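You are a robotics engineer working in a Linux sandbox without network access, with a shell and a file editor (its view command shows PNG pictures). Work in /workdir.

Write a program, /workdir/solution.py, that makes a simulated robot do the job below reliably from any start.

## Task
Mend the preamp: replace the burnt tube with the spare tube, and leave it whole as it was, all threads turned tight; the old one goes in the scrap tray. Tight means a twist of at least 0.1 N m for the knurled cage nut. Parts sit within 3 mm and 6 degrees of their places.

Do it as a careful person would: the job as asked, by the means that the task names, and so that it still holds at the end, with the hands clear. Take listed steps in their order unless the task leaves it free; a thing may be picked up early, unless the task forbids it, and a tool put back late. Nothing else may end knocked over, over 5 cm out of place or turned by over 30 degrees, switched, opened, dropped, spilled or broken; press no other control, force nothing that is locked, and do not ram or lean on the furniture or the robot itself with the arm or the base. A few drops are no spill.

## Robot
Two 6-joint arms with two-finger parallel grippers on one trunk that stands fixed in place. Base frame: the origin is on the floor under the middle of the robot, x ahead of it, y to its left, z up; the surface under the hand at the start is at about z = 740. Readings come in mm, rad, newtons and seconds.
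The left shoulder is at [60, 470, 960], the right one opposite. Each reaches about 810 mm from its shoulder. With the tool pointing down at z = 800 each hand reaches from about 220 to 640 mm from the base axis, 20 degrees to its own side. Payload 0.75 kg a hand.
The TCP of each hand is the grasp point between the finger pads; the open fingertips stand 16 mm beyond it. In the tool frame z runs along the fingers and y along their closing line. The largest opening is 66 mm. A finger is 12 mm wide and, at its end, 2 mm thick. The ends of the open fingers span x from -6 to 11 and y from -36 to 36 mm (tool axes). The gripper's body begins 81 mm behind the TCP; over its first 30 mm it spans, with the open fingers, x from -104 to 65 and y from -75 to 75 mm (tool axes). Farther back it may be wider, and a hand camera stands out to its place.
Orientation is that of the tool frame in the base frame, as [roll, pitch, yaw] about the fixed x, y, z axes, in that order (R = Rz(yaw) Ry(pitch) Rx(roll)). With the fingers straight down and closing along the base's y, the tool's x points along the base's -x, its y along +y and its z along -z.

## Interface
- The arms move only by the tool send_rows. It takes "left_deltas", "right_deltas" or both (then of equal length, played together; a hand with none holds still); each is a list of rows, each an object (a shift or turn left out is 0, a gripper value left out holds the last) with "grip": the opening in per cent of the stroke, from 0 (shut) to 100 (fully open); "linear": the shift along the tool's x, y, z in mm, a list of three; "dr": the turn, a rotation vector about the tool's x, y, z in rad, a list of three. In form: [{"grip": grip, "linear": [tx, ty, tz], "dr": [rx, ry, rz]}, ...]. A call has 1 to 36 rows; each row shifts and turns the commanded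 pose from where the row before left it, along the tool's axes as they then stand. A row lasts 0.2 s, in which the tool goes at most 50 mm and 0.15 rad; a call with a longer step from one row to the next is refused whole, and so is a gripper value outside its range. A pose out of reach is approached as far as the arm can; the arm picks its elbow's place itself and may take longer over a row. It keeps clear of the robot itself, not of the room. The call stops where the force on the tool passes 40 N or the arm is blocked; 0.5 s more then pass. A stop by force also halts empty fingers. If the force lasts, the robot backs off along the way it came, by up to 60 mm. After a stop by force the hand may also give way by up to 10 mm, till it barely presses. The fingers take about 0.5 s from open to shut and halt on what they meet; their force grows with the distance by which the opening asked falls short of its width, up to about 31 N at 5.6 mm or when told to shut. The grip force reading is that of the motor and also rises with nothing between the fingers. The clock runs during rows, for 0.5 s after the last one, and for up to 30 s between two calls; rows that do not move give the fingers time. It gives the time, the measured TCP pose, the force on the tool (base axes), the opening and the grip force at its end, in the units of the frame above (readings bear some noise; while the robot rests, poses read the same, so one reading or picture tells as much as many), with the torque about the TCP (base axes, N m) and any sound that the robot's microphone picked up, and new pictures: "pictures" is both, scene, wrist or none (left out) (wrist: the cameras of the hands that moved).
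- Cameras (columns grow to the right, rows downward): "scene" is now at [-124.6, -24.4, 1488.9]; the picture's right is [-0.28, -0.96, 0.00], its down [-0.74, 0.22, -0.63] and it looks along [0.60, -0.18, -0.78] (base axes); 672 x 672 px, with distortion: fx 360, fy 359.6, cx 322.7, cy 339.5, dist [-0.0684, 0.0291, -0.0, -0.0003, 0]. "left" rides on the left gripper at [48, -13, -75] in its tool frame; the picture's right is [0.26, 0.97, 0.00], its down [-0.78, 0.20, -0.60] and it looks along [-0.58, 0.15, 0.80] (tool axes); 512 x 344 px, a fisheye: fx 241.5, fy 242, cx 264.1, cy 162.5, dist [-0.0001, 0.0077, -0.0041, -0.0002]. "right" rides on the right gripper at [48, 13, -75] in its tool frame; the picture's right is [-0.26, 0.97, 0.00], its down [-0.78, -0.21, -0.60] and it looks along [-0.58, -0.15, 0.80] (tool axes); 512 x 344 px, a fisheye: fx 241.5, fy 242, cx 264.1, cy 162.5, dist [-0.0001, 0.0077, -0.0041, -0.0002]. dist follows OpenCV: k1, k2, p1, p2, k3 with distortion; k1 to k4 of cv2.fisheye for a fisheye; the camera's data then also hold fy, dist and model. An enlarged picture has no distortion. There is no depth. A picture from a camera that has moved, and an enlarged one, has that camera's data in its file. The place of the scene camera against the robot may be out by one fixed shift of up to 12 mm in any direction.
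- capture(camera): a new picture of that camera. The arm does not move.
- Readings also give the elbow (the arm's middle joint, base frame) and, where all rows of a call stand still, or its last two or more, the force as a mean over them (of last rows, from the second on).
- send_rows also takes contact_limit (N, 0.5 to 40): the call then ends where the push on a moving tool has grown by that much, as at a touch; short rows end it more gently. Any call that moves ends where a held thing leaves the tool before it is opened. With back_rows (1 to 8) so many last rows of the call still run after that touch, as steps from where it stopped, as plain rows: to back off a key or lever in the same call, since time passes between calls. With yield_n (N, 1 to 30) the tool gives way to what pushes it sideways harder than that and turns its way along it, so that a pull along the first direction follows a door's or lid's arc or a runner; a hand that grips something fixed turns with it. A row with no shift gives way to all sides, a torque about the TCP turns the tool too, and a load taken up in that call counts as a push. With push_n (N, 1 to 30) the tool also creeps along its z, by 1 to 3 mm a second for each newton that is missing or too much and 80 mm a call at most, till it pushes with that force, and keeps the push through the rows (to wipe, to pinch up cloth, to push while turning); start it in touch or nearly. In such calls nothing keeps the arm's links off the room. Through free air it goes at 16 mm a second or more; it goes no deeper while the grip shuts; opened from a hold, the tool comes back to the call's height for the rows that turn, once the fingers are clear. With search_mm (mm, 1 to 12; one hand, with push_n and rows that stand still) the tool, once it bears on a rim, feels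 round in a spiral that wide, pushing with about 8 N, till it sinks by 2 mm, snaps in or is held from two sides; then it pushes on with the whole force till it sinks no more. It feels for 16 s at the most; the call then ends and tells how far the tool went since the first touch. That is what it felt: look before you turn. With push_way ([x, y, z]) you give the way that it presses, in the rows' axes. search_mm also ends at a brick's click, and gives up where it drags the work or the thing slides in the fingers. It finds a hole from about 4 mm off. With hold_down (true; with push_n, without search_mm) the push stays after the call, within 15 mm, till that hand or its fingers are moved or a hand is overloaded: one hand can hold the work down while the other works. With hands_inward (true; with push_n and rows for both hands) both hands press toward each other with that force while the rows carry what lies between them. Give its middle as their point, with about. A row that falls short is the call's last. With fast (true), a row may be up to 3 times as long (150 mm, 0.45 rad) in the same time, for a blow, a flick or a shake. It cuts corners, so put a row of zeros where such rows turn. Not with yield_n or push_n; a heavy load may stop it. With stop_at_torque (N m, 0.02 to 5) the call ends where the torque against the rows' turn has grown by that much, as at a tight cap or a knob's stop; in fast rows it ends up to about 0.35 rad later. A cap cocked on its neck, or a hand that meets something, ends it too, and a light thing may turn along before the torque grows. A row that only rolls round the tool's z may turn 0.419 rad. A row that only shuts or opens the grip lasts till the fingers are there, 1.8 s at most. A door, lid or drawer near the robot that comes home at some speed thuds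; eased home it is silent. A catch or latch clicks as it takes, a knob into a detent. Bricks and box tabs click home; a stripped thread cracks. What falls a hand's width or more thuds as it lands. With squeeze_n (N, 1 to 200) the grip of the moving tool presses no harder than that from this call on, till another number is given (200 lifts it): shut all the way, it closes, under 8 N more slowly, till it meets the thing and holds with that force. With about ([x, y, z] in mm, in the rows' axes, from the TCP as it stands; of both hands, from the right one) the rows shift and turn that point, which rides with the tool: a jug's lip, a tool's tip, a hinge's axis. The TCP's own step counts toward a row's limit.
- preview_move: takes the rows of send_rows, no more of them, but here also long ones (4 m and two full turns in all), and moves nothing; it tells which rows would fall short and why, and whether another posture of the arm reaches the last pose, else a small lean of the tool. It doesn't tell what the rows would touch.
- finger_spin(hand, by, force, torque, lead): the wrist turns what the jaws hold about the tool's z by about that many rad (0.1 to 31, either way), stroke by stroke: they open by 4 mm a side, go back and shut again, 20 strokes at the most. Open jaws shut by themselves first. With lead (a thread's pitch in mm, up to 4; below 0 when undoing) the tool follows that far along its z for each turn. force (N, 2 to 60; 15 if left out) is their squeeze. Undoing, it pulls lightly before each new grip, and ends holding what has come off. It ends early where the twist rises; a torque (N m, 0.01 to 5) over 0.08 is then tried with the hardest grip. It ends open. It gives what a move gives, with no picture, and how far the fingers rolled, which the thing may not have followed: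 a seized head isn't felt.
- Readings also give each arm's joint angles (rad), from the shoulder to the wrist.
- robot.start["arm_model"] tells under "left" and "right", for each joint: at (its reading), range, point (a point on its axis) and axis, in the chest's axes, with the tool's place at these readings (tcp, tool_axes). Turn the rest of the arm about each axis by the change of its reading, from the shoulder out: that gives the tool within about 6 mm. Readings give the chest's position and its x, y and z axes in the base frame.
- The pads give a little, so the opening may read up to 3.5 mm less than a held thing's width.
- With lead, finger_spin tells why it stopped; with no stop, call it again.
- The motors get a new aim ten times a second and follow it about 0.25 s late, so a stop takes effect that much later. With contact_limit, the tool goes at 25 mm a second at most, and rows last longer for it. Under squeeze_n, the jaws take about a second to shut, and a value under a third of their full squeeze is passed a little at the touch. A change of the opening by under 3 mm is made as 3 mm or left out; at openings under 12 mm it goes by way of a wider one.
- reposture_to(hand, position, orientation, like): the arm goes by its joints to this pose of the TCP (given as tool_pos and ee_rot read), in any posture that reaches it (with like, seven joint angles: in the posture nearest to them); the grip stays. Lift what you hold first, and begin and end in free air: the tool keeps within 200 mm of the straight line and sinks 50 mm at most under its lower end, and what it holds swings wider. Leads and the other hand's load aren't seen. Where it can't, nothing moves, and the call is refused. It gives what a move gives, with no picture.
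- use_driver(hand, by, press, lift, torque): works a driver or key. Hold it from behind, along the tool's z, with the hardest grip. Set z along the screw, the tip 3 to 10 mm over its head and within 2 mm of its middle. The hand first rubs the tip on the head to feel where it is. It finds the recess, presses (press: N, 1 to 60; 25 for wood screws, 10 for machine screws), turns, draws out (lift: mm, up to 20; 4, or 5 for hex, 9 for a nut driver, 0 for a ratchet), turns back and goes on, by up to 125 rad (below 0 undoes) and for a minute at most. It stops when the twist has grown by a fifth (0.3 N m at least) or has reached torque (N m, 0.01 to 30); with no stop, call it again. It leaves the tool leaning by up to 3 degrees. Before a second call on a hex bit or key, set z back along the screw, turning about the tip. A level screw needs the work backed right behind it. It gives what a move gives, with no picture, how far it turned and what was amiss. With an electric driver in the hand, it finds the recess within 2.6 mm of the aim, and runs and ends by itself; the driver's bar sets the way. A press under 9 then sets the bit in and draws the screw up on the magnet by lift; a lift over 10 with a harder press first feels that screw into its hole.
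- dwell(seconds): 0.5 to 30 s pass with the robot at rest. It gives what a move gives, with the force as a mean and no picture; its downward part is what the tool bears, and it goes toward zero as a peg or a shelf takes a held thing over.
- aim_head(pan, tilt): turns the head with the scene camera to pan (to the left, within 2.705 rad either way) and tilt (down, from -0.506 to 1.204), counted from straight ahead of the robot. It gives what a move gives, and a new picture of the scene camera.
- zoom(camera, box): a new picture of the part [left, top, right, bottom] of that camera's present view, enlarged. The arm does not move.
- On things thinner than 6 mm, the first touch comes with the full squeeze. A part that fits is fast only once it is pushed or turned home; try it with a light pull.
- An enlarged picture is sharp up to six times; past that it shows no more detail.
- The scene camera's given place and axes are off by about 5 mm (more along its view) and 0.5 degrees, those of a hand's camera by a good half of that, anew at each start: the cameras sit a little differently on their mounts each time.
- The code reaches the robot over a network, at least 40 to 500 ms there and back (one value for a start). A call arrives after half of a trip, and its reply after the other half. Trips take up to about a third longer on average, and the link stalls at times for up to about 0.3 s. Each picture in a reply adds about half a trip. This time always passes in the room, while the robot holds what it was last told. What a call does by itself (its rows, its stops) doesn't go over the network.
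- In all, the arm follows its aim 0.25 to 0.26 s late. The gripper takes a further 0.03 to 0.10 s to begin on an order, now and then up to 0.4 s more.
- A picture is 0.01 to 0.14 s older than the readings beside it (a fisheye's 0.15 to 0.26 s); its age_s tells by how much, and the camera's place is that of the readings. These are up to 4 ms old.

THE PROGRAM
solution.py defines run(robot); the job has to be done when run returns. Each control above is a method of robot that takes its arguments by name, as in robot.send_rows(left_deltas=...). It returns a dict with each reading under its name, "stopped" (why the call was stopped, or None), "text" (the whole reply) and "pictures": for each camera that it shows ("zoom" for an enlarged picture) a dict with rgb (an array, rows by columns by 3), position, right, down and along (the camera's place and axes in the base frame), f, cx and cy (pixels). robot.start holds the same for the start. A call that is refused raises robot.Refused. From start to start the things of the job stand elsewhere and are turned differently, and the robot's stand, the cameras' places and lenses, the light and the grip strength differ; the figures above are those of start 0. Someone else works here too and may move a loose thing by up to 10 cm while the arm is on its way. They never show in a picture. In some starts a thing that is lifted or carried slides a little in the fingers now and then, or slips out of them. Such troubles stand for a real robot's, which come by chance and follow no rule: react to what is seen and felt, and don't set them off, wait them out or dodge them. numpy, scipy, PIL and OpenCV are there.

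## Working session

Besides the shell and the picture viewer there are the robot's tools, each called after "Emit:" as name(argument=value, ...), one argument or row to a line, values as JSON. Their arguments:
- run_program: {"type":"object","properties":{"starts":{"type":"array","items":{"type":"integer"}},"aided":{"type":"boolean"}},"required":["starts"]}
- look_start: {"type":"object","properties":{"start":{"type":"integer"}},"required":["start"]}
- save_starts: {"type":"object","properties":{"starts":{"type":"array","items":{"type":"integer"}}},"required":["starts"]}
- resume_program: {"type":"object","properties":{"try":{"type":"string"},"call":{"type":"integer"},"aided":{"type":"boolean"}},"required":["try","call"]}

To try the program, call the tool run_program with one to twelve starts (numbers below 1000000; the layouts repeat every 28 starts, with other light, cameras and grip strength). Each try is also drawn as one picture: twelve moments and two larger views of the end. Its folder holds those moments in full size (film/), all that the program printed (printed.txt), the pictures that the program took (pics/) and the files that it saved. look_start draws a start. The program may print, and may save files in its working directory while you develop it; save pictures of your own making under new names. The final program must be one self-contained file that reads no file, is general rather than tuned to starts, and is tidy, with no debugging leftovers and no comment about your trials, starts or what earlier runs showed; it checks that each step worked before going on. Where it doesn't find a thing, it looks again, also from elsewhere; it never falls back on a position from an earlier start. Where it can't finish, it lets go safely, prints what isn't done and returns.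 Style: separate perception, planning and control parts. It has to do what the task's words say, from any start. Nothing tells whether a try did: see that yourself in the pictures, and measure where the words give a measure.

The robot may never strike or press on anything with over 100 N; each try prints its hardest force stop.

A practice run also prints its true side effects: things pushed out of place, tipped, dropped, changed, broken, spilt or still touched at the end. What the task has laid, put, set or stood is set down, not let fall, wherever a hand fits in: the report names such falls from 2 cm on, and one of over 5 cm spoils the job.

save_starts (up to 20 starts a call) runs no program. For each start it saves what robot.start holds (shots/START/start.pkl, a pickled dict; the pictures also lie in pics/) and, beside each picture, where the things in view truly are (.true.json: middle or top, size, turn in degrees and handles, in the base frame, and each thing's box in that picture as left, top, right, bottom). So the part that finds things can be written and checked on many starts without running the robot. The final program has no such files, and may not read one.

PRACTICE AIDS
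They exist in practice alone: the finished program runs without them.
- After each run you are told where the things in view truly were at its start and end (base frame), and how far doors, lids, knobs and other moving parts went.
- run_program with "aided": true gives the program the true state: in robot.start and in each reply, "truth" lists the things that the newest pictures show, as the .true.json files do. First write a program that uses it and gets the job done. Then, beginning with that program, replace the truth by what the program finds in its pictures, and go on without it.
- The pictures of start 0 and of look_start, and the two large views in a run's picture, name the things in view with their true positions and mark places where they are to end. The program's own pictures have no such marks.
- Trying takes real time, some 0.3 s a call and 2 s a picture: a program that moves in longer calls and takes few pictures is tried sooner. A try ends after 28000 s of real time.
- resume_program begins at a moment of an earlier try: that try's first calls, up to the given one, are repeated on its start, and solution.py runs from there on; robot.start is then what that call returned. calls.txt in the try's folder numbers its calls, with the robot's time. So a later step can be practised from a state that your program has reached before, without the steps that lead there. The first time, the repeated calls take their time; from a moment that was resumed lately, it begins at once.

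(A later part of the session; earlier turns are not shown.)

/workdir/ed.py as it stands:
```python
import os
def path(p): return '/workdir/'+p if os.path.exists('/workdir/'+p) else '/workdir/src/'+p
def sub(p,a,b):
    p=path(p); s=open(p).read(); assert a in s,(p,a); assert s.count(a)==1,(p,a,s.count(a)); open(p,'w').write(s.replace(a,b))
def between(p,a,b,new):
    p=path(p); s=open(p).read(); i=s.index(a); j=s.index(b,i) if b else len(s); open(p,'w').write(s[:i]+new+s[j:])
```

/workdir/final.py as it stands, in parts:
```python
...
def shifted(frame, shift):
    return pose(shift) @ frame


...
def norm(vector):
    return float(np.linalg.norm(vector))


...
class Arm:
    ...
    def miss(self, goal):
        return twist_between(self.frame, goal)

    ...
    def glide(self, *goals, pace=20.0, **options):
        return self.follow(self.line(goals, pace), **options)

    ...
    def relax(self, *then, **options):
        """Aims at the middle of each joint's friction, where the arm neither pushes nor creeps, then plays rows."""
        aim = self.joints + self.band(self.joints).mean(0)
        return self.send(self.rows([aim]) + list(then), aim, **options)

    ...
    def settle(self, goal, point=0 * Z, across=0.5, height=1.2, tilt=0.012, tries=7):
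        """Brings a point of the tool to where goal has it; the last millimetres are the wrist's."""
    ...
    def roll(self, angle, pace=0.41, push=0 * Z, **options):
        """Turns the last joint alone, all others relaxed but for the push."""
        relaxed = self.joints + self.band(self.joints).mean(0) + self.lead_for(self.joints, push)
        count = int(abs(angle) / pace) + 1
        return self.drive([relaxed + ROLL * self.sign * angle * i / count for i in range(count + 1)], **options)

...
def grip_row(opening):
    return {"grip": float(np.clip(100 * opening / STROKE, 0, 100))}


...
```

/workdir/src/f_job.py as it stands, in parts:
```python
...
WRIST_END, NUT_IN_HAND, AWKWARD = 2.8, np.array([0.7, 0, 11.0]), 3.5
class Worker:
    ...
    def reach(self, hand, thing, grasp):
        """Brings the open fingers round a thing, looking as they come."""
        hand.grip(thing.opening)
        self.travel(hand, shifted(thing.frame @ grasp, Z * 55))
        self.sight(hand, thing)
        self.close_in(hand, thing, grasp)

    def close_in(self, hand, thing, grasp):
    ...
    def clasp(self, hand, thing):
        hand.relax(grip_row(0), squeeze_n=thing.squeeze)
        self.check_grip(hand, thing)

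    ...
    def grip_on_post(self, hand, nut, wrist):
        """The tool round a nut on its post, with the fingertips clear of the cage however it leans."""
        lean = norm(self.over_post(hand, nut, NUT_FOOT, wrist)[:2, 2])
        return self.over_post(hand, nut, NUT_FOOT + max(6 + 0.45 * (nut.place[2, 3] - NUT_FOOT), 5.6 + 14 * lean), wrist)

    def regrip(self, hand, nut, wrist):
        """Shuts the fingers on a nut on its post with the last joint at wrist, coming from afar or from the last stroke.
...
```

```bash
cd /workdir; grep -n "Setback\|=====" runs/047_start125/log.txt; awk '/===== fasten right/{f=1} f' runs/047_start125/log.txt | grep -v "CHECK" | sed 's/  */ /g' | cut -c1-180 | sed -n 12,130p
```

```text
1:===== orient
78:===== remove right nut
158:===== remove left nut
226:===== remove cage
258:===== remove clamp bar
287:===== scrap
322:Setback while trying to lay the burnt tube in the scrap tray: there is no place for the burnt tube.
323:===== recover
328:===== scrap
381:===== fit spare tube
434:===== fit clamp bar
483:===== fit cage
524:===== fasten left nut
612:===== fasten right nut
658:Setback while trying to screw the right nut tight: the preamp is not where it was.
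659:===== recover
666:===== fasten right nut
762:===== leave
 #610 t888 locate True [right nut: est-true [ 0.8 -1.4 0. ] tilt 0.0/0 yaw -150.2/67.0 true [336.0, 80.0, 746.0]]
 #611 t890 glide True miss [-1.2 0.2 -0.4] [-0. -0.1 0.1] F [ 2.3 -2.6 4.7]
 #612 t891 settle [ 0.5 0.2 -0.3] [ 0. -0.6 0.2]
 #613 t892 clasp open 18.7 sq 33.2 [right nut: est-true [-0.2 -0.4 0. ] tilt 0.0/0 yaw -150.2/67.0 true [337.0, 79.0, 746.0]]
 #614 t894 glide True miss [ 0. 0.4 -0.8] [0.3 0.4 0.2] F [-0.7 1.2 -8.8]
 fit#616 fitted n=54 s=0.63 [-0.3 -0.2 0. ] [ 0.5 -1.1 0. ]
 #616 t895 measure_hold True open 18.7 [right nut: est-true [ 0.2 -0.8 0.1] tilt 1.5/1 yaw -139.1/67.0 true [337.0, 79.0, 792.0]]
 #618 t906 go left [438. 19. 927.] miss [ -0.2 0.3 -10.5] [ 0.8 0.2 -0.4] q [ 0.86 0.79 0.77 -0.05 1.39 2.8 ]
 fit#620 fitted n=49 s=0.77 [-0.1 0.2 -0.2] [0.7 0.4 0. ]
 #620 t907 measure_hold True open 18.7 [right nut: est-true [-0.7 0. 1.1] tilt 12.1/12 yaw 112.5/-41.0 true [454.0, 23.0, 926.0]]
 fit#621 register n=208 s=0.79 [-0.2 0.2 0. ] [-0.1 -0.1 0.5]
 #622 t910 glide True miss [-1.2 1. 3.6] [0.1 0.2 0.3] F [-12.8 16.7 -1.4]
 fit#624 fitted n=54 s=0.71 [ 0. 0.2 -0.3] [ 0.1 0.3 -0. ]
 #624 t911 measure_hold True open 18.7 [right nut: est-true [ 0.1 -0.6 0.8] tilt 9.3/10 yaw 111.8/-41.0 true [455.0, 23.0, 889.0]]
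 fit#625 register n=207 s=0.77 [ 0.3 -0.3 -0.1] [-0. -0.2 0. ]
 #626 t912 settle [-0.3 -0.1 1.4] [-0.1 0. 0.1]
 #627 t914 glide True miss [-0.4 0.3 -2.6] [0.2 0.2 0. ] F [-18.4 22.3 0.3]
 #628 t915 press [-0. -0. -5.] -> 0.6 open 18.5 F [ 16. -18.5 20.8]
 #629 t922 roll -5.60 -> -2.79 open 18.2 T -0.05 pos [440.06 16.93 892.3 ]
 #630 t924 press [0. 0. 3.] -> 0.0 open 18.2 F [ -0.1 -0.8 -15.9]
 #631 t925 press [0. 0. 4.5] -> 0.3 open 18.2 F [-10.5 12.1 -21.1]
 #632 t926 glide True miss [ 0. 0.1 -0.1] [0.1 0.4 0.2] F [ 21. -26.9 1.4]
 #634 t930 roll 5.59 -> 2.80 open 29.3 T -0.02 pos [439.09 20.91 893.48]
 fit#636 register n=274 s=0.72 [ 0.1 -0.4 -0.3] [-0. -0.1 -0.1]
 #637 t933 settle [ 0.7 0.1 -0.4] [0.7 0.3 0.1]
 #638 t934 clasp open 19.0 sq 33.0 [right nut: est-true [-0.7 -0.9 0.1] tilt 0.0/0 yaw -0.8/18.0 true [455.0, 23.0, 886.0]]
 #639 t938 roll -5.59 -> -2.79 open 18.5 T -0.04 pos [438.84 17.34 893.01]
 #641 send_rows: stopped in row 7 (left hand): the arm was blocked (hand on something outside); the commanded pose is now the measured one []
 #641 t941 roll 5.59 -> -1.45 open 30.0 T 0.05 pos [444.03 26.53 892.6 ]
 #642 t943 glide True miss [ 0.6 2. -5.8] [0.4 0.9 3.9] F [-5.4 5.9 -6.6]
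 #643 t946 roll 4.32 -> 2.77 open 29.3 T -0.01 pos [443.48 23.41 929.79]
 #644 t947 glide True miss [ 0.2 0.6 -4.7] [0.2 0.4 1.2] F [-3.1 5.6 2.1]
 fit#646 register n=303 s=0.12 [-2.6 1.8 0.4] [0. 0.1 0.2]
 fit#646 register n=319 s=0.17 [-9.9 1.4 0.1] [-0. -0. 5.1]
Setback while trying to screw the right nut tight: the preamp is not where it was.
===== recover
 #647 t954 go left [ 250. 550. 1080.] miss [-6. -3.4 -2.1] [0.4 1. 0.8] q [-0.39 -0.42 1.91 -0.04 1.66 -0.43]
 #650 t957 find_preamp False yaw 0.00 offset [-13.27 -6.56 0. ] fix [-9.7 -7. -0.6] [ 0.5 -0.7 -0. ]
 #653 t960 find_preamp False yaw 0.00 offset [-13.27 -6.56 0. ] fix [-9.9 -7.1 -0.7] [ 0.5 -0.7 -0. ]
 fit#657 find_preamp n=807 s=0.62 [-3.6 -1.3 1.6] [-0. 0.1 3.8]
 #657 t963 find_preamp True [409.43 100.38 740. ] yaw 27.76 offset [-13.27 -6.56 0. ] fix [-10.3 -7.2 -2.9] [ 0.6 -0.8 -0. ]
===== fasten right nut
 #659 t970 go left [449. 24. 949.] miss [1.8 0.8 0.9] [ 0. -0.1 0.3] q [ 0.85 0.8 0.72 -0.05 1.42 2.8 ]
 fit#661 register n=613 s=0.81 [-0.6 0.7 -0.2] [-0. -0. -0.5]
 #662 t973 glide True miss [-1.2 1.7 -0.1] [0.2 0.4 0.3] F [-20.2 20.3 -4.6]
 fit#664 register n=547 s=0.72 [-0.1 0.3 -0. ] [0. 0. 0.]
 #665 t976 glide True miss [-0. 1.2 0.6] [ 0.3 -0.4 -0.2] F [-5.2 5.6 2.3]
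 #666 t977 settle [-0.2 -0.3 1.2] [-0.2 -0.3 0.2]
 #666 t977 settle [-0.1 -0.3 1.2] [ 0.1 -0.1 0.6]
 #667 t978 clasp open 18.5 sq 33.4 [right nut: est-true [ 0.4 -0.6 0.2] tilt 0.0/0 yaw 27.3/81.0 true [462.0, 30.0, 885.0]]
 #668 t984 roll -5.59 -> -2.79 open 18.2 T 0.00 pos [447.6 24.2 893.12]
 #670 t986 glide True miss [ 0. -0.4 -2.9] [ 0.1 0.1 -0.3] F [-1.4 1.6 -8.5]
 #671 t990 roll 5.59 -> 2.79 open 29.3 T 0.05 pos [447.73 24.92 922.11]
 #672 t991 glide True miss [-0. -0.2 -0.7] [-0.1 0.2 -0.1] F [-9.1 10.1 -0.4]
 fit#674 register n=531 s=0.72 [-0.1 0.2 -0.3] [ 0. -0. 0.]
 #675 t994 glide True miss [-0.2 0.7 0.8] [0.1 0.3 0.4] F [ 3.9 -4.5 6.6]
 #675 t994 settle [-0.2 0.7 0.8] [0.1 0.3 0.4]
 #675 t994 settle [-0.3 0.7 0.8] [0.2 0.3 0.4]
 #676 t996 clasp open 18.2 sq 33.5 [right nut: est-true [ 0.4 -0.5 0.3] tilt 0.0/0 yaw 27.3/116.0 true [462.0, 30.0, 884.0]]
 #677 t1000 roll -5.59 -> -2.79 open 18.5 T -0.02 pos [448.06 23.96 893.29]
 #679 t1002 glide True miss [-0.5 0.3 -1.6] [ 0.1 0.1 -0.1] F [ 2.6 -2.5 -6.3]
 #680 t1006 roll 5.60 -> 2.79 open 29.3 T -0.02 pos [448.43 23.72 921.27]
 #681 t1007 glide True miss [ 0.3 -0.5 0.4] [-0.1 -0.2 -0.2] F [ 11.8 -11.5 4. ]
 fit#683 register n=528 s=0.74 [ 0.1 -0.2 -0.4] [-0. -0. 0.]
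 #684 t1010 glide True miss [ 0.7 -0.2 0.5] [0. 0.2 0.4] F [ 3.7 -4.4 5.7]
 #684 t1010 settle [ 0.7 -0.2 0.5] [0. 0.2 0.4]
 #684 t1010 settle [ 0.7 -0.2 0.5] [0. 0.2 0.4]
 #685 t1012 clasp open 18.5 sq 33.0 [right nut: est-true [ 0.4 -0.6 0.4] tilt 0.0/0 yaw 27.3/151.0 true [462.0, 30.0, 883.0]]
 #686 send_rows: stopped in row 4 (left hand): the torque grew by the amount asked; the commanded pose is now the measured one []
 #686 t1013 roll -5.59 -> 2.09 open 19.0 T 0.07 pos [448.01 24.81 893.05]
 #687 t1014 wind 1.90 T 0.034 open 19.2 sq 32.9 pos [447.98 24.72 892.96]
 #688 t1016 wind 1.70 T 0.075 open 19.2 sq 32.7 pos [447.9 24.72 893.17]
 #689 t1017 wind 1.49 T 0.031 open 19.2 sq 33.0 pos [447.83 24.73 893.12]
 #690 t1018 wind 1.30 T 0.113 open 19.2 sq 33.1 pos [448.05 24.62 893.01]
 #691 t1019 wind 1.10 T 0.057 open 19.2 sq 33.0 pos [447.99 24.57 893.23]
 #692 t1020 wind 0.89 T 0.018 open 19.0 sq 32.9 pos [447.79 24.57 893.49]
 #693 t1022 wind 0.69 T 0.039 open 18.7 sq 32.5 pos [447.66 24.49 893.4 ]
 #694 t1023 wind 0.50 T 0.020 open 18.7 sq 32.5 pos [447.74 24.56 893.36]
 #695 t1024 wind 0.29 T 0.020 open 18.2 sq 32.6 pos [447.78 24.51 893.1 ]
 #696 t1026 wind 0.10 T 0.092 open 18.0 sq 32.9 pos [447.7 24.64 893.23]
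 #697 t1027 wind -0.10 T 0.027 open 18.0 sq 33.2 pos [447.6 24.63 893.13]
 #698 t1028 wind -0.30 T 0.110 open 18.2 sq 33.2 pos [447.66 24.71 893.33]
 #699 t1029 wind -0.50 T 0.086 open 18.5 sq 32.8 pos [447.77 24.73 893.34]
 #700 t1030 wind -0.70 T 0.142 open 18.7 sq 32.7 pos [447.76 24.59 893.42]
 #701 t1032 wind -0.90 T 0.098 open 18.7 sq 33.6 pos [447.83 24.71 893.43]
 #702 t1033 wind -1.10 T 0.112 open 18.7 sq 33.5 pos [447.83 24.65 893.44]
 #703 t1034 wind -1.30 T 0.122 open 19.0 sq 33.2 pos [447.99 24.52 893.33]
 #704 t1035 wind -1.50 T 0.061 open 19.2 sq 33.2 pos [448.03 24.61 893.11]
 #705 t1037 wind -1.70 T 0.100 open 19.2 sq 33.2 pos [448.01 24.53 893.14]
 #706 t1038 wind -1.90 T 0.040 open 19.2 sq 33.3 pos [448.01 24.47 893.08]
 #707 t1039 wind -2.11 T 0.036 open 19.2 sq 33.1 pos [447.98 24.46 893.03]
 #708 t1040 wind -2.31 T 0.031 open 19.0 sq 33.3 pos [447.82 24.3 892.77]
 #709 t1042 wind -2.51 T 0.051 open 18.7 sq 32.8 pos [447.79 24.16 892.71]
 #710 t1043 wind -2.71 T 0.045 open 18.5 sq 32.8 pos [447.74 24.33 892.68]
 #712 t1046 glide True miss [ 0.1 0.7 -7.4] [0.6 0.4 0.4] F [ 17.2 -20.5 1.3]
 #713 t1049 roll 5.51 -> 2.79 open 29.5 T 0.02 pos [448.77 25.15 926.78]
 #714 t1050 glide True miss [-0.2 -0. -0.2] [-0. 0.1 -0.4] F [-10.1 13.1 -1.1]
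 fit#716 register n=527 s=0.74 [ 0.2 0. -0.4] [-0. -0. -0.1]
 #717 t1054 glide True miss [-1.3 -0.2 0.7] [0.3 0.3 0. ] F [ 7.8 -9.9 10.9]
 #720 t1057 settle [-1.4 -0.4 -0.8] [ 0.3 0.3 -0.3]
 #725 t1062 settle [-0.4 0.5 0.5] [0. 0.1 0.1]
 #726 t1063 clasp open 18.2 sq 32.8 [right nut: est-true [ 0.5 -0.7 -0.4] tilt 0.0/0 yaw 27.2/-170.0 true [462.0, 30.0, 883.0]]
 #727 t1068 roll -5.60 -> -2.80 open 18.2 T -0.03 pos [448.27 23.93 894.41]
 #729 t1070 glide True miss [-0.4 -0.7 -3.3] [-0.1 0.2 0.1] F [ 10.3 -12.6 -2.4]
 #730 t1074 roll 5.60 -> 2.79 open 29.3 T 0.04 pos [449.59 24.29 925.44]
 #731 t1075 glide True miss [-0.3 -1.6 3.6] [ 0. -0. -0.2] F [ 5.7 -7.4 5.4]
 fit#733 register n=519 s=0.73 [-0.4 -0. -0.3] [ 0. -0. 0.1]
 #734 t1078 glide True miss [-1.8 -0.5 0.7] [-0.2 0.2 -0. ] F [-14.6 18.8 -0.5]
 #736 t1080 settle [-0.9 -0. -0.8] [-0.2 -0.1 0.3]
 #743 t1087 settle [ 0.2 -0.7 0.8] [-0.8 -0.7 -0.3]
 #744 t1089 clasp open 18.2 sq 33.7 [right nut: est-true [ 0.3 -0.6 -0.3] tilt 0.0/0 yaw 27.4/-137.0 true [462.0, 30.0, 882.0]]
 #745 t1091 roll -2.20 -> 0.61 open 18.7 T -0.06 pos [448.9 24.22 893.38]
 #746 t1092 wind 0.40 T -0.011 open 18.5 sq 33.6 pos [448.63 23.97 893.34]
 #747 t1093 wind 0.21 T 0.016 open 18.2 sq 33.0 pos [448.39 23.81 893.38]
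 #748 t1094 wind 0.00 T 0.088 open 18.0 sq 33.6 pos [448.25 23.7 893.35]
 #749 t1096 wind -0.19 T 0.050 open 18.2 sq 33.1 pos [448.06 23.54 893.45]
 #750 t1097 wind -0.39 T 0.074 open 18.2 sq 33.0 pos [447.93 23.56 893.28]
 #751 t1098 wind -0.59 T 0.107 open 18.5 sq 32.3 pos [447.82 23.58 893.25]
 #752 t1100 wind -0.79 T 0.112 open 18.7 sq 32.8 pos [447.56 23.63 893.33]
```

```bash
cd /workdir; python - <<'E'
from ed import *
between('f_job.py','    def regrip(self, hand, nut, wrist):','    @staticmethod\n    def count_turn','''    def regrip(self, hand, nut, wrist):
        """Shuts the fingers on a nut on its post with the last joint at wrist, coming from afar or from the last stroke.

        The wrist turns back above the nut, where the open fingers cannot catch in the cage.
        """
        grip = self.grip_on_post(hand, nut, wrist)
        if norm(hand.miss(grip)[:3]) > 15:
            self.reach(hand, nut, inv(nut.frame) @ grip)
        else:
            hand.relax(grip_row(nut.opening))
            hand.glide(shifted(hand.frame, Z * 27), pace=8)
            hand.roll(wrist - hand.wrist)
            self.bench.preamp.doubt = 1.5
            self.close_in(hand, nut, inv(nut.frame) @ grip)
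        hand.settle(self.grip_on_post(hand, nut, wrist), NUT_IN_HAND, across=0.8, height=1.4, tilt=0.03)
        self.clasp(hand, nut)

''')
E
sed -n '/def regrip/,/def unscrew/p' src/f_job.py; grep -n ELBOW_ src/*.py; awk '/===== scrap/{f=1} /===== fit spare/{f=0} f' runs/047_start123/log.txt | grep -v "CHECK" | sed 's/  */ /g' | cut -c1-190 | tail -16; grep -B3 -A40 "slipped" runs/047_start123/log.txt | grep -v "fit#\|CHECK" | sed 's/  */ /g' | cut -c1-190 
```

```text
    def regrip(self, hand, nut, wrist):
        """Shuts the fingers on a nut on its post with the last joint at wrist, coming from afar or from the last stroke.

        The wrist turns back above the nut, where the open fingers cannot catch in the cage.
        """
        grip = self.grip_on_post(hand, nut, wrist)
        if norm(hand.miss(grip)[:3]) > 15:
            self.reach(hand, nut, inv(nut.frame) @ grip)
        else:
            hand.relax(grip_row(nut.opening))
            hand.glide(shifted(hand.frame, Z * 27), pace=8)
            hand.roll(wrist - hand.wrist)
            self.bench.preamp.doubt = 1.5
            self.close_in(hand, nut, inv(nut.frame) @ grip)
        hand.settle(self.grip_on_post(hand, nut, wrist), NUT_IN_HAND, across=0.8, height=1.4, tilt=0.03)
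        self.clasp(hand, nut)

    @staticmethod
    def count_turn(nut, angle):
        nut.place[2, 3] = np.clip(nut.place[2, 3] + PITCH * angle / (2 * np.pi), NUT_FOOT, NUT_FOOT + THREAD)

    def unscrew(self, nut):
src/c_kin.py:9:ELBOW_LEAST, ELBOW_EASY = 0.70, 0.76
src/cc_plan.py:60:    cost = 1.5 * ramp(postures[:, 2], 1.15, ELBOW_EASY) ** 2 + ramp(room, 0.5, 0.1).sum(1)
src/cc_plan.py:63:    usable = (postures[:, 2] > ELBOW_EASY) & (room.min(1) > 0.12) & (postures[:, 4] > 0.3) & (np.abs(postures[:, 3]) < 2.2)
src/d_hand.py:92:    def within_reach(self, goal, elbow=ELBOW_LEAST):
src/d_hand.py:230:        stretched = self.joints[2] < ELBOW_LEAST - 0.08 and norm(miss[3:]) < 3 * across
 fit#282 fitted n=49 s=0.83 [ 0.1 -0. 1.5] [0.4 0.2 0. ]
 #282 t422 measure_hold True open 24.8 [burnt tube: est-true [1.5 1. 2.4] tilt 0.3/4 yaw -79.4/-92.0 true [356.0, 9.0, 876.0]]
 #284 t431 go right [ 435. -255. 819.] miss [-2. 1.1 -0.3] [-0.1 0.2 0.1] q [ 0.19 0.6 1.81 1.01 1.09 -2.28]
 fit#286 fitted n=35 s=0.39 [-0.3 0.1 0.4] [-0.1 -0.1 -0.2]
 wide n=37 s=0.86 [-0.7 2.6 1.6] [-6. -1.4 -0.2]
 #286 t432 measure_hold True open 24.2 [burnt tube: est-true [ 0.7 -5.6 -0.3] tilt 71.9/79 yaw -77.7/46.0 true [429.0, -224.0, 809.0]]
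 fit#287 lay_by_picture n=91 s=0.92 [ 4. -3.9 -0.2] [-0.7 -0.7 0.3]
 fit#287 register n=90 s=0.89 [ 0. -0.6 -0.3] [-0.3 -0.2 0.1]
 #287 t432 locate True [scrap tray: est-true [ 1.2 -2.7 0. ] tilt 0.0/0 yaw 88.2/-92.0 true [432.0, -233.0, 753.0]]
 #288 t434 glide True miss [ 0.2 -0.4 -0.3] [0.1 0.3 0.2] F [-13.2 -1.6 5.4]
 #289 t436 glide True miss [ 0.2 -0.8 0.1] [-0.3 -0. -0.1] F [-12.9 -2. 6. ]
 #290 t437 glide True miss [0. 0.5 1.4] [0.1 0.3 0.1] F [-12.4 -1.7 10. ]
 #292 t440 glide True miss [ 0.4 -0.6 1.1] [ 0.1 -0.1 -0.3] F [12.1 3.5 -9.9]
 #294 t446 go right [ 363. -233. 984.] miss [ 0. -0.3 -3.3] [-0.7 -0.2 0.3] q [ 0.84 -0.05 1.95 -0.38 0.98 -2.14]
 #296 t447 matches 0.81
 #296 t447 find_in_tray True [ 6. -6. 18.] [burnt tube: est-true [ 2.2 1.4 -0.4] tilt 92.5/92 yaw -72.0/9.0 true [437.0, -231.0, 758.0]]
 #221 t340 settle [0.2 0.3 0.6] [ 0.2 0.5 -0.3]
 #222 t341 clasp open 22.9 sq 33.2 [clamp bar: est-true [-0.4 0.1 -0.5] tilt 0.0/0 yaw -0.5/-90.0 true [357.0, 10.0, 868.0]]
 #223 send_rows: stopped in row 7 (left hand): the held thing left the tool; the commanded pose is now the measured one []
Setback while trying to take the clamp bar off: the clamp bar has slipped out of the fingers.
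===== recover
 #225 t350 go left [ 250. 550. 1080.] miss [-2.2 2.1 -0.8] [0. 0.5 0.3] q [-0.4 -0.47 1.97 -0.01 1.69 -0.4 ]
 #229 t352 find_preamp True [359.24 1.77 740. ] yaw -0.34 offset [ 2.43 -8.5 0. ] fix [ 1.3 -5.5 4.6] [ 0.4 0.1 -0. ]
===== find_fallen clamp bar
 #232 t359 go left [ 365. 72. 1018.] miss [ 0.5 -2.1 -2.1] [ 0.1 -0.2 0.3] q [0.78 0.26 1.42 0.33 1.19 2.26]
 #236 t363 go left [ 318. 63. 1018.] miss [ 0.1 0.2 -1.5] [-0. 0. -0.1] q [0.81 0.39 1.23 0.43 1.55 1.59]
 #238 pose_of_fallen ['0.79/192', '0.75/197', '0.71/221']
 #238 t364 find_fallen clamp bar True askew True edge False [ -1. -0. 128.] [clamp bar: est-true [ 0.4 -0.4 -0.1] tilt 0.4/0 yaw -0.5/-90.0 true [356.0, 11.0, 868.0]]
===== remove clamp bar
 #240 t364 plan_carry clamp bar l 1.0: [359. 7. 879.] lean 20 az 89 camup e1.4 r0.3 -> [384. 316. 756.] lean 20 az 30 camup e1.9 r0.3
 #242 t372 go left [359. 7. 934.] miss [ 1.1 -0.5 0.4] [ 0.2 -0. 0.3] q [0.91 0.51 1.31 0.24 1.09 2.38]
 #245 t373 fit_loose 0.81/198 [ 0.1 0.4 -0.1] [0.4 0.3 0. ]
 #245 t373 locate_askew True [clamp bar: est-true [ 0.5 0.1 -0.3] tilt 0.0/0 yaw -0.5/-90.0 true [356.0, 11.0, 868.0]]
 #246 t375 glide True miss [ 1.6 0.4 -1.2] [ 0.1 -0.1 -0.1] F [ 3.3 -3.3 6.7]
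 #249 t376 fit_loose 0.85/206 [ 0.1 -0.1 0. ] [-0. -0.6 -0.1]
 #249 t376 locate_askew True [clamp bar: est-true [ 0.5 0. -0.2] tilt 0.0/0 yaw -0.6/-90.0 true [356.0, 11.0, 868.0]]
 #250 t378 glide True miss [ 0.1 -0.6 0.1] [-0.1 -0.2 -0.1] F [ 1.9 -3.5 6. ]
 #250 t378 settle [ 0.1 -0.6 0.1] [-0.1 -0.2 -0.1]
 #251 t379 clasp open 23.0 sq 33.3 [clamp bar: est-true [ 0.5 0. -0.2] tilt 0.0/1 yaw -0.6/-90.0 true [356.0, 11.0, 868.0]]
 #252 t381 glide True miss [0.9 1.1 0.1] [-0. -0.2 0.1] F [ -0.8 1.4 -10.2]
 #254 t382 measure_hold True open 23.0 [clamp bar: est-true [-0.2 -0. -0.9] tilt 0.6/1 yaw -0.7/-90.0 true [356.0, 9.0, 914.0]]
 #255 t387 go left [385. 317. 801.] miss [-0.4 -0.7 -3. ] [ 0.1 0.4 -0.4] q [0.28 0.47 1.87 0.27 1.11 0.65]
 #257 t388 measure_hold True open 23.0 [clamp bar: est-true [2.1 0.9 0.3] tilt 0.6/2 yaw -59.5/-149.0 true [376.0, 322.0, 791.0]]
 #258 t390 glide True miss [-1. 3. -0.6] [0.1 0.1 0.2] F [-12.9 4.6 5.6]
 #259 t392 glide True miss [-0.3 2.3 -1.9] [0.3 0. 0.2] F [-1.2 -1.2 13.7]
 #261 t394 glide True miss [-1.2 -0.1 0.4] [-0.1 0.1 0.1] F [-1.9 1.5 -9.3]
===== scrap
```

```bash
cd /workdir; grep -h "measure_seat.*spare" runs/0[34]*/log.txt runs/0[23]*/printed.txt 2>/dev/null | sed 's/.*yaw //' | cut -d' ' -f1 | cut -d/ -f2 | sort -n | uniq -c | tr '\n' ';'; echo; grep -il "snap" runs/*/log.txt runs/*/printed.txt | wc -l; grep -h "spare" runs/02*/printed.txt | grep -i "truth" | tail -20
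```

```text
      1 -160.0;      1 -159.0;      1 -152.0;      1 -126.0;      1 149.0;      2 151.0;      4 152.0;     12 153.0;     12 154.0;      9 155.0;      5 156.0;      1 158.0;      1 159.0;      2 161.0;      1 162.0;      1 164.0;
57
```

```bash
cd /workdir; sed -n 58,175p src/ba_vision.py; cat src/c_kin.py; awk 'length>130' final.py | wc -l; awk 'length>120' final.py | wc -l; grep -n "#" final.py | grep -v "====" 
```

```text
        if self.fisheye:
            angle = np.linalg.norm(plane, axis=-1, keepdims=True) + 1e-9
            local = np.concatenate([plane / angle * np.sin(angle), np.cos(angle)], -1)
        else:
            local = unit(np.concatenate([plane, np.ones_like(plane[..., :1])], -1))
        return local @ self.frame[:3, :3].T

    def on_level(self, pixels, height):
        rays = self.rays(pixels)
        return self.eye + rays * (height - self.eye[2]) / rays[..., 2:]

    def shows(self, pixels, margin=4):
        pixels = np.asarray(pixels)
        inside = ((pixels > margin) & (pixels < np.array([self.width, self.height]) - 1 - margin)).all(-1)
        if self.fisheye:
            inside &= np.linalg.norm(pixels - [self.width / 2, self.height / 2], axis=-1) < 0.48 * self.width
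        return inside

    def box_round(self, points, margin, least):
        """A square of the picture, for enlarging, that holds the points; None where it would be too large."""
        pixels = self.project(points)
        low, high = pixels.min(0), pixels.max(0)
        half = max((high - low).max() / 2 + margin, least / 2)
        if half > 0.4 * self.height:
            return None
        middle = np.clip((low + high) / 2, half, np.array([self.width, self.height]) - half)
        return [int(edge) for edge in (*(middle - half), *(middle + half))]

    def sample(self, pixels, image=None):
        pixels = np.asarray(pixels, np.float32)
        return cv2.remap(self.tones if image is None else image, pixels[..., 0], pixels[..., 1],
                         cv2.INTER_LINEAR, borderMode=cv2.BORDER_REPLICATE)


def tone(red, green, blue):
    return np.sqrt(np.array([red, green, blue]) / 255)


UNKNOWN = np.full(3, np.nan)
SHINY = np.full(3, -1.0)


class Box:
    def __init__(self, xs, ys, zs, colour, fillet=0.0, weight=1.0):
        self.low, self.high = self.bounds = np.sort(np.array([xs, ys, zs], float)).T
        self.colour, self.fillet, self.weight = colour, fillet, weight

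    def hit(self, eye, rays):
        first, second = (self.low - eye) / rays, (self.high - eye) / rays
        near, far = np.minimum(first, second).max(1), np.maximum(first, second).min(1)
        return np.where((near < far) & (near > 0), near, np.inf)

    def distance(self, points):
        return _outside(np.maximum(self.low - points, points - self.high))

    def surface(self):
        points = lattice(*zip(self.low, self.high), 16)
        return points[self.distance(points) > -0.1]

    def edges(self, eye, spacing):
        low, high = self.low + self.fillet, self.high - self.fillet
        points, ways = [], []
        for axis in range(3):
            count = int((high[axis] - low[axis] - 2) / spacing) + 1
            steps = low[axis] + (high[axis] - low[axis]) * (np.arange(count) + 1) / (count + 1)
            for first in (low, high):
                for second in (low, high):
                    line = np.empty((count, 3))
                    line[:, axis] = steps
                    line[:, axis - 1], line[:, axis - 2] = first[axis - 1], second[axis - 2]
                    points.append(line)
                    ways.append(np.tile(np.eye(3)[axis], (count, 1)))
        return _rounded(np.vstack(points), np.vstack(ways), eye, (low + high) / 2, self.fillet)


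class Cylinder:
    """Upright in its part's frame."""

    def __init__(self, x, y, radius, zs, colour, fillet=0.0, weight=1.0):
        self.middle, self.radius, self.zs = np.array([x, y], float), radius, zs
        self.bounds = np.array([(x - radius, y - radius, zs[0]), (x + radius, y + radius, zs[1])])
        self.colour, self.fillet, self.weight = colour, fillet, weight

    def hit(self, eye, rays):
        offset = eye[:2] - self.middle
        a, b = (rays[:, :2] ** 2).sum(1) + 1e-12, rays[:, :2] @ offset
        square = b * b - a * (offset @ offset - self.radius ** 2)
        root = np.sqrt(np.maximum(square, 0))
        first, second = (self.zs[0] - eye[2]) / rays[:, 2], (self.zs[1] - eye[2]) / rays[:, 2]
        near = np.maximum((-b - root) / a, np.minimum(first, second))
        far = np.minimum((-b + root) / a, np.maximum(first, second))
        return np.where((square > 0) & (near < far) & (near > 0), near, np.inf)

    def distance(self, points):
        radial = np.linalg.norm(points[..., :2] - self.middle, axis=-1) - self.radius
        return _outside(np.stack([radial, np.maximum(self.zs[0] - points[..., 2], points[..., 2] - self.zs[1])], -1))

    def surface(self):
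        return np.vstack([circle(self.radius, z, *self.middle) for z in lattice(0, 0, self.zs, 18)[:, 2]])

    def edges(self, eye, spacing):
        radius, low, high = self.radius - self.fillet, self.zs[0] + self.fillet, self.zs[1] - self.fillet
        around = angles(max(10, int(8 * self.radius / spacing)))
        ring = np.c_[np.cos(around), np.sin(around), 0 * around]
        axis = np.r_[self.middle, 0]
        points = [axis + ring * radius + Z * level for level in (low, high)]
        ways = [np.cross(Z, ring)] * 2
        offset = eye[:2] - self.middle
        count = int((high - low) / spacing)
        if norm(offset) > 1.2 * self.radius and count:
            levels = low + (high - low) * (np.arange(count) + 0.5) / count
            for sign in (-1, 1):
                angle = np.arctan2(offset[1], offset[0]) + sign * np.arccos(self.radius / norm(offset))
                points.append(axis + radius * np.array([np.cos(angle), np.sin(angle), 0]) + np.outer(levels, Z))
                ways.append(np.tile(Z, (count, 1)))
        return _rounded(np.vstack(points), np.vstack(ways), eye, axis + Z * (low + high) / 2, self.fillet)



# ======================================================================
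# Planning: arm kinematics
# ======================================================================

JOINTS = [0, 1, 3, 4, 5, 6]
HAND_LENGTH = 200.0
USUAL_POSTURE = np.array([0, 0.6, 1.3, 0, 1.2, 0])
ELBOW_LEAST, ELBOW_EASY = 0.70, 0.76


class Kinematics:
    """The six moving joints of one arm, in the base frame."""

    def __init__(self, model, chest):
        self.zero = np.array(model["at"])[JOINTS]
        self.limits = np.array(model["range"])[JOINTS]
        self.points = carry(chest, np.array(model["point"])[JOINTS])
        self.axes = unit(np.array(model["axis"])[JOINTS]) @ chest[:3, :3].T
        self.tool = chest @ pose(model["tcp"], from_axes(model["tool_axes"]))
        _, points, axes = self.chain(np.zeros(6))
        upper = points[2] - points[1]
        self.shoulder, self.mirror = points[1], np.where(np.abs(axes[:, 2]) > 0.5, np.sign(axes[:, 2]), 1)
        self.upper, self.crook, self.fore = norm(upper), np.arctan2(upper[0], upper[2]), norm(points[4] - points[2])

    def chain(self, joints):
        """The tool's pose, and each joint's point and axis."""
        turns = Rotation.from_rotvec(self.axes * (joints - self.zero)[:, None]).as_matrix()
        frame, points, axes = np.eye(4), [], []
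        for turn, point, axis in zip(turns, self.points, self.axes):
            points.append(carry(frame, point))
            axes.append(frame[:3, :3] @ axis)
            frame = frame @ pose(point - turn @ point, turn)
        return frame @ self.tool, np.array(points), np.array(axes)

    def forward(self, joints):
        return self.chain(joints)[0]

    def jacobian(self, joints):
        tool, points, axes = self.chain(joints)
        return np.vstack([np.cross(axes, tool[:3, 3] - points).T, axes.T])

    def postures(self, frames):
        """The joints for many tool poses at once, elbow up; a pose out of reach gets a straight elbow."""
        wrist = frames[:, :3, 3] - HAND_LENGTH * frames[:, :3, 2] - self.shoulder
        heading = np.arctan2(wrist[:, 1], wrist[:, 0])
        cosine = ((wrist ** 2).sum(1) - self.upper ** 2 - self.fore ** 2) / (2 * self.upper * self.fore)
        bend = np.arccos(np.clip(cosine, -1, 1))
        slant = np.arctan2(np.hypot(wrist[:, 0], wrist[:, 1]), wrist[:, 2])
        slant -= np.arctan2(self.fore * np.sin(bend), self.upper + self.fore * np.cos(bend))
        forearm = Rotation.from_euler("ZY", np.c_[heading, slant + bend]).as_matrix()
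        hand = forearm.transpose(0, 2, 1) @ frames[:, :3, :3]
        return self.mirror * np.c_[heading, slant - self.crook, bend + self.crook,
                                   np.arctan2(hand[:, 1, 2], hand[:, 0, 2]), np.arccos(np.clip(hand[:, 2, 2], -1, 1)),
                                   np.arctan2(hand[:, 2, 1], -hand[:, 2, 0])]

    def skeletons(self, postures):
        """The elbows, wrists and tool poses of many postures at once."""
        heading, slant, bend, *hand = (self.mirror * postures).T
        upper = Rotation.from_euler("ZY", np.c_[heading, slant + self.crook])
        forearm = Rotation.from_euler("ZY", np.c_[heading, slant + bend])
        elbows = self.shoulder + upper.apply(self.upper * Z)
        wrists = elbows + forearm.apply(self.fore * Z)
        frames = np.tile(np.eye(4), (len(postures), 1, 1))
        frames[:, :3, :3] = (forearm * Rotation.from_euler("ZYZ", np.transpose(hand))).as_matrix()
        frames[:, :3, 3] = wrists + HAND_LENGTH * frames[:, :3, 2]
        return elbows, wrists, frames

    def inverse(self, goal, guess):
        """The joints for a tool pose near the guess, or None where there are none."""
        joints = np.array(guess, float)
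        scale = np.array([1, 1, 1, 200, 200, 200.0])
        for _ in range(60):
            tool, points, axes = self.chain(joints)
            miss = twist_between(tool, goal) * scale
            if norm(miss) < 0.005:
                return joints
            slope = np.vstack([np.cross(axes, tool[:3, 3] - points).T, axes.T]) * scale[:, None]
            step = np.linalg.solve(slope.T @ slope + 4 * np.eye(6), slope.T @ miss)
            joints = joints + step * min(1.0, 0.4 / (np.abs(step).max() + 1e-9))
            joints[2] = max(joints[2], 0.03)
        return None


class ArmModel:
    """Where the tool truly is at given motor angles: a Kalman filter on the arm's errors.

    The state holds joint offsets, sag under gravity, a shift of the arm's foot, a misfit of
    the tool on the wrist, and a local rest that fades as the arm moves.
    """

    OFFSETS, SAG, FOOT, WRIST, LOCAL = slice(0, 6), slice(6, 9), slice(9, 12), slice(12, 18), slice(18, 24)
    LOCAL_SPREAD = np.array([0.8, 0.8, 0.9, 0.004, 0.004, 0.003])

    def __init__(self, kinematics):
        self.kinematics = kinematics
        self.state = np.zeros(24)
        self.state[self.SAG] = 0.002, 0.002, 0.01
        spread = np.r_[0.018, 0.015, 0.02, 0.04, 0.035, 0.04, 0.001, 0.002, 0.01, 10, 10, 2,
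                       0.5, 0.5, 0.5, 0.005, 0.005, 0.005, self.LOCAL_SPREAD]
        self.covariance = np.diag(spread ** 2)

    def _bend(self, joints, state):
        tool, points, axes = self.kinematics.chain(joints)
        weights = ((points[1] + points[2]) / 2, 8.0), ((points[2] + points[4]) / 2, 8.0), (carry(tool, -120 * Z), 9.0)
        bend = state[self.OFFSETS].copy()
        for link, joint in enumerate((1, 2, 4)):
            moment = sum((middle - points[joint]) * weight for middle, weight in weights[link:]) / 1000
            bend[joint] += state[self.SAG][link] * (axes[joint][1] * moment[0] - axes[joint][0] * moment[1])
        return bend

    def tool(self, joints, state=None):
        state = self.state if state is None else state
        frame = self.kinematics.forward(joints + self._bend(joints, state)) @ twist_pose(state[self.WRIST], 0 * Z)
        return shifted(twist_pose(state[self.LOCAL], frame[:3, 3]) @ frame, state[self.FOOT])

    def joints_for(self, goal):
        frame = shifted(goal, -self.state[self.FOOT])
        frame = twist_pose(-self.state[self.LOCAL], frame[:3, 3]) @ frame @ twist_pose(-self.state[self.WRIST], 0 * Z)
        joints = self.kinematics.inverse(frame, self.kinematics.postures(frame[None])[0])
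        return None if joints is None else joints - self._bend(joints - self.state[self.OFFSETS], self.state)

    def postures(self, frames):
        """Rough motor angles for many tool poses."""
        postures = self.kinematics.postures(shifted(frames, -self.state[self.FOOT])) - self._bend(USUAL_POSTURE, self.state)
        postures[:, 5] = wrap(postures[:, 5])
        return postures

    def skeletons(self, postures):
        elbows, wrists, frames = self.kinematics.skeletons(postures + self._bend(USUAL_POSTURE, self.state))
        foot = self.state[self.FOOT]
        return elbows + foot, wrists + foot, shifted(frames, foot)

    def span(self, elbow):
        """Where the shoulder is, and how far the wrist is from it at this reading of the elbow."""
        points = self.kinematics.chain(np.array([0, 0, elbow + self.state[2], 0, 0, 0]))[1]
        return points[1] + self.state[self.FOOT] + self.state[self.LOCAL][:3], norm(points[4] - points[1])

    def moved(self, distance):
        keep = np.exp(-distance / 120.0)
        self.state[self.LOCAL] *= keep
        self.covariance[self.LOCAL, :] *= keep
        self.covariance[:, self.LOCAL] *= keep
        self.covariance[self.LOCAL, self.LOCAL] += np.diag(self.LOCAL_SPREAD ** 2) * (1 - keep ** 2)

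    def doubt(self, joints, pivot):
        """How the state moves the hand about pivot, and the covariance of that motion."""
        back = np.linalg.inv(self.tool(joints))
        columns = []
        for nudge in np.eye(24) * 1e-5:
            motion = self.tool(joints, self.state + nudge) @ back
            columns.append(np.r_[carry(motion, pivot) - pivot, rotvec(motion[:3, :3])] / 1e-5)
        slope = np.array(columns).T
        return slope, slope @ self.covariance @ slope.T

    def learn(self, slope, doubt, twist, covariance):
        gain = self.covariance @ slope.T @ np.linalg.inv(doubt)
        self.state += gain @ twist
        self.covariance -= gain @ (doubt - covariance) @ gain.T

5
41
15:# Geometry helpers (mm, rad; poses are 4x4 matrices)
120:# Perception: cameras, solid models and edge fitting
508:# Perception: models of the things
757:# Perception: finding things by their colours
926:# Perception: a part that has fallen and may lie in any way
1051:# Planning: arm kinematics
1212:# Planning: clearance, grasps, places and routes
1502:# Control: one arm with its gripper and camera
1860:# Perception: what is known of the bench, and the looks that keep it true
2117:# Control: the moves that the job is made of
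2129:    # ---- getting about
2159:    # ---- finding things
2269:    # ---- taking and putting
2463:    # ---- the nuts
2620:# Control: the job, step by step
```

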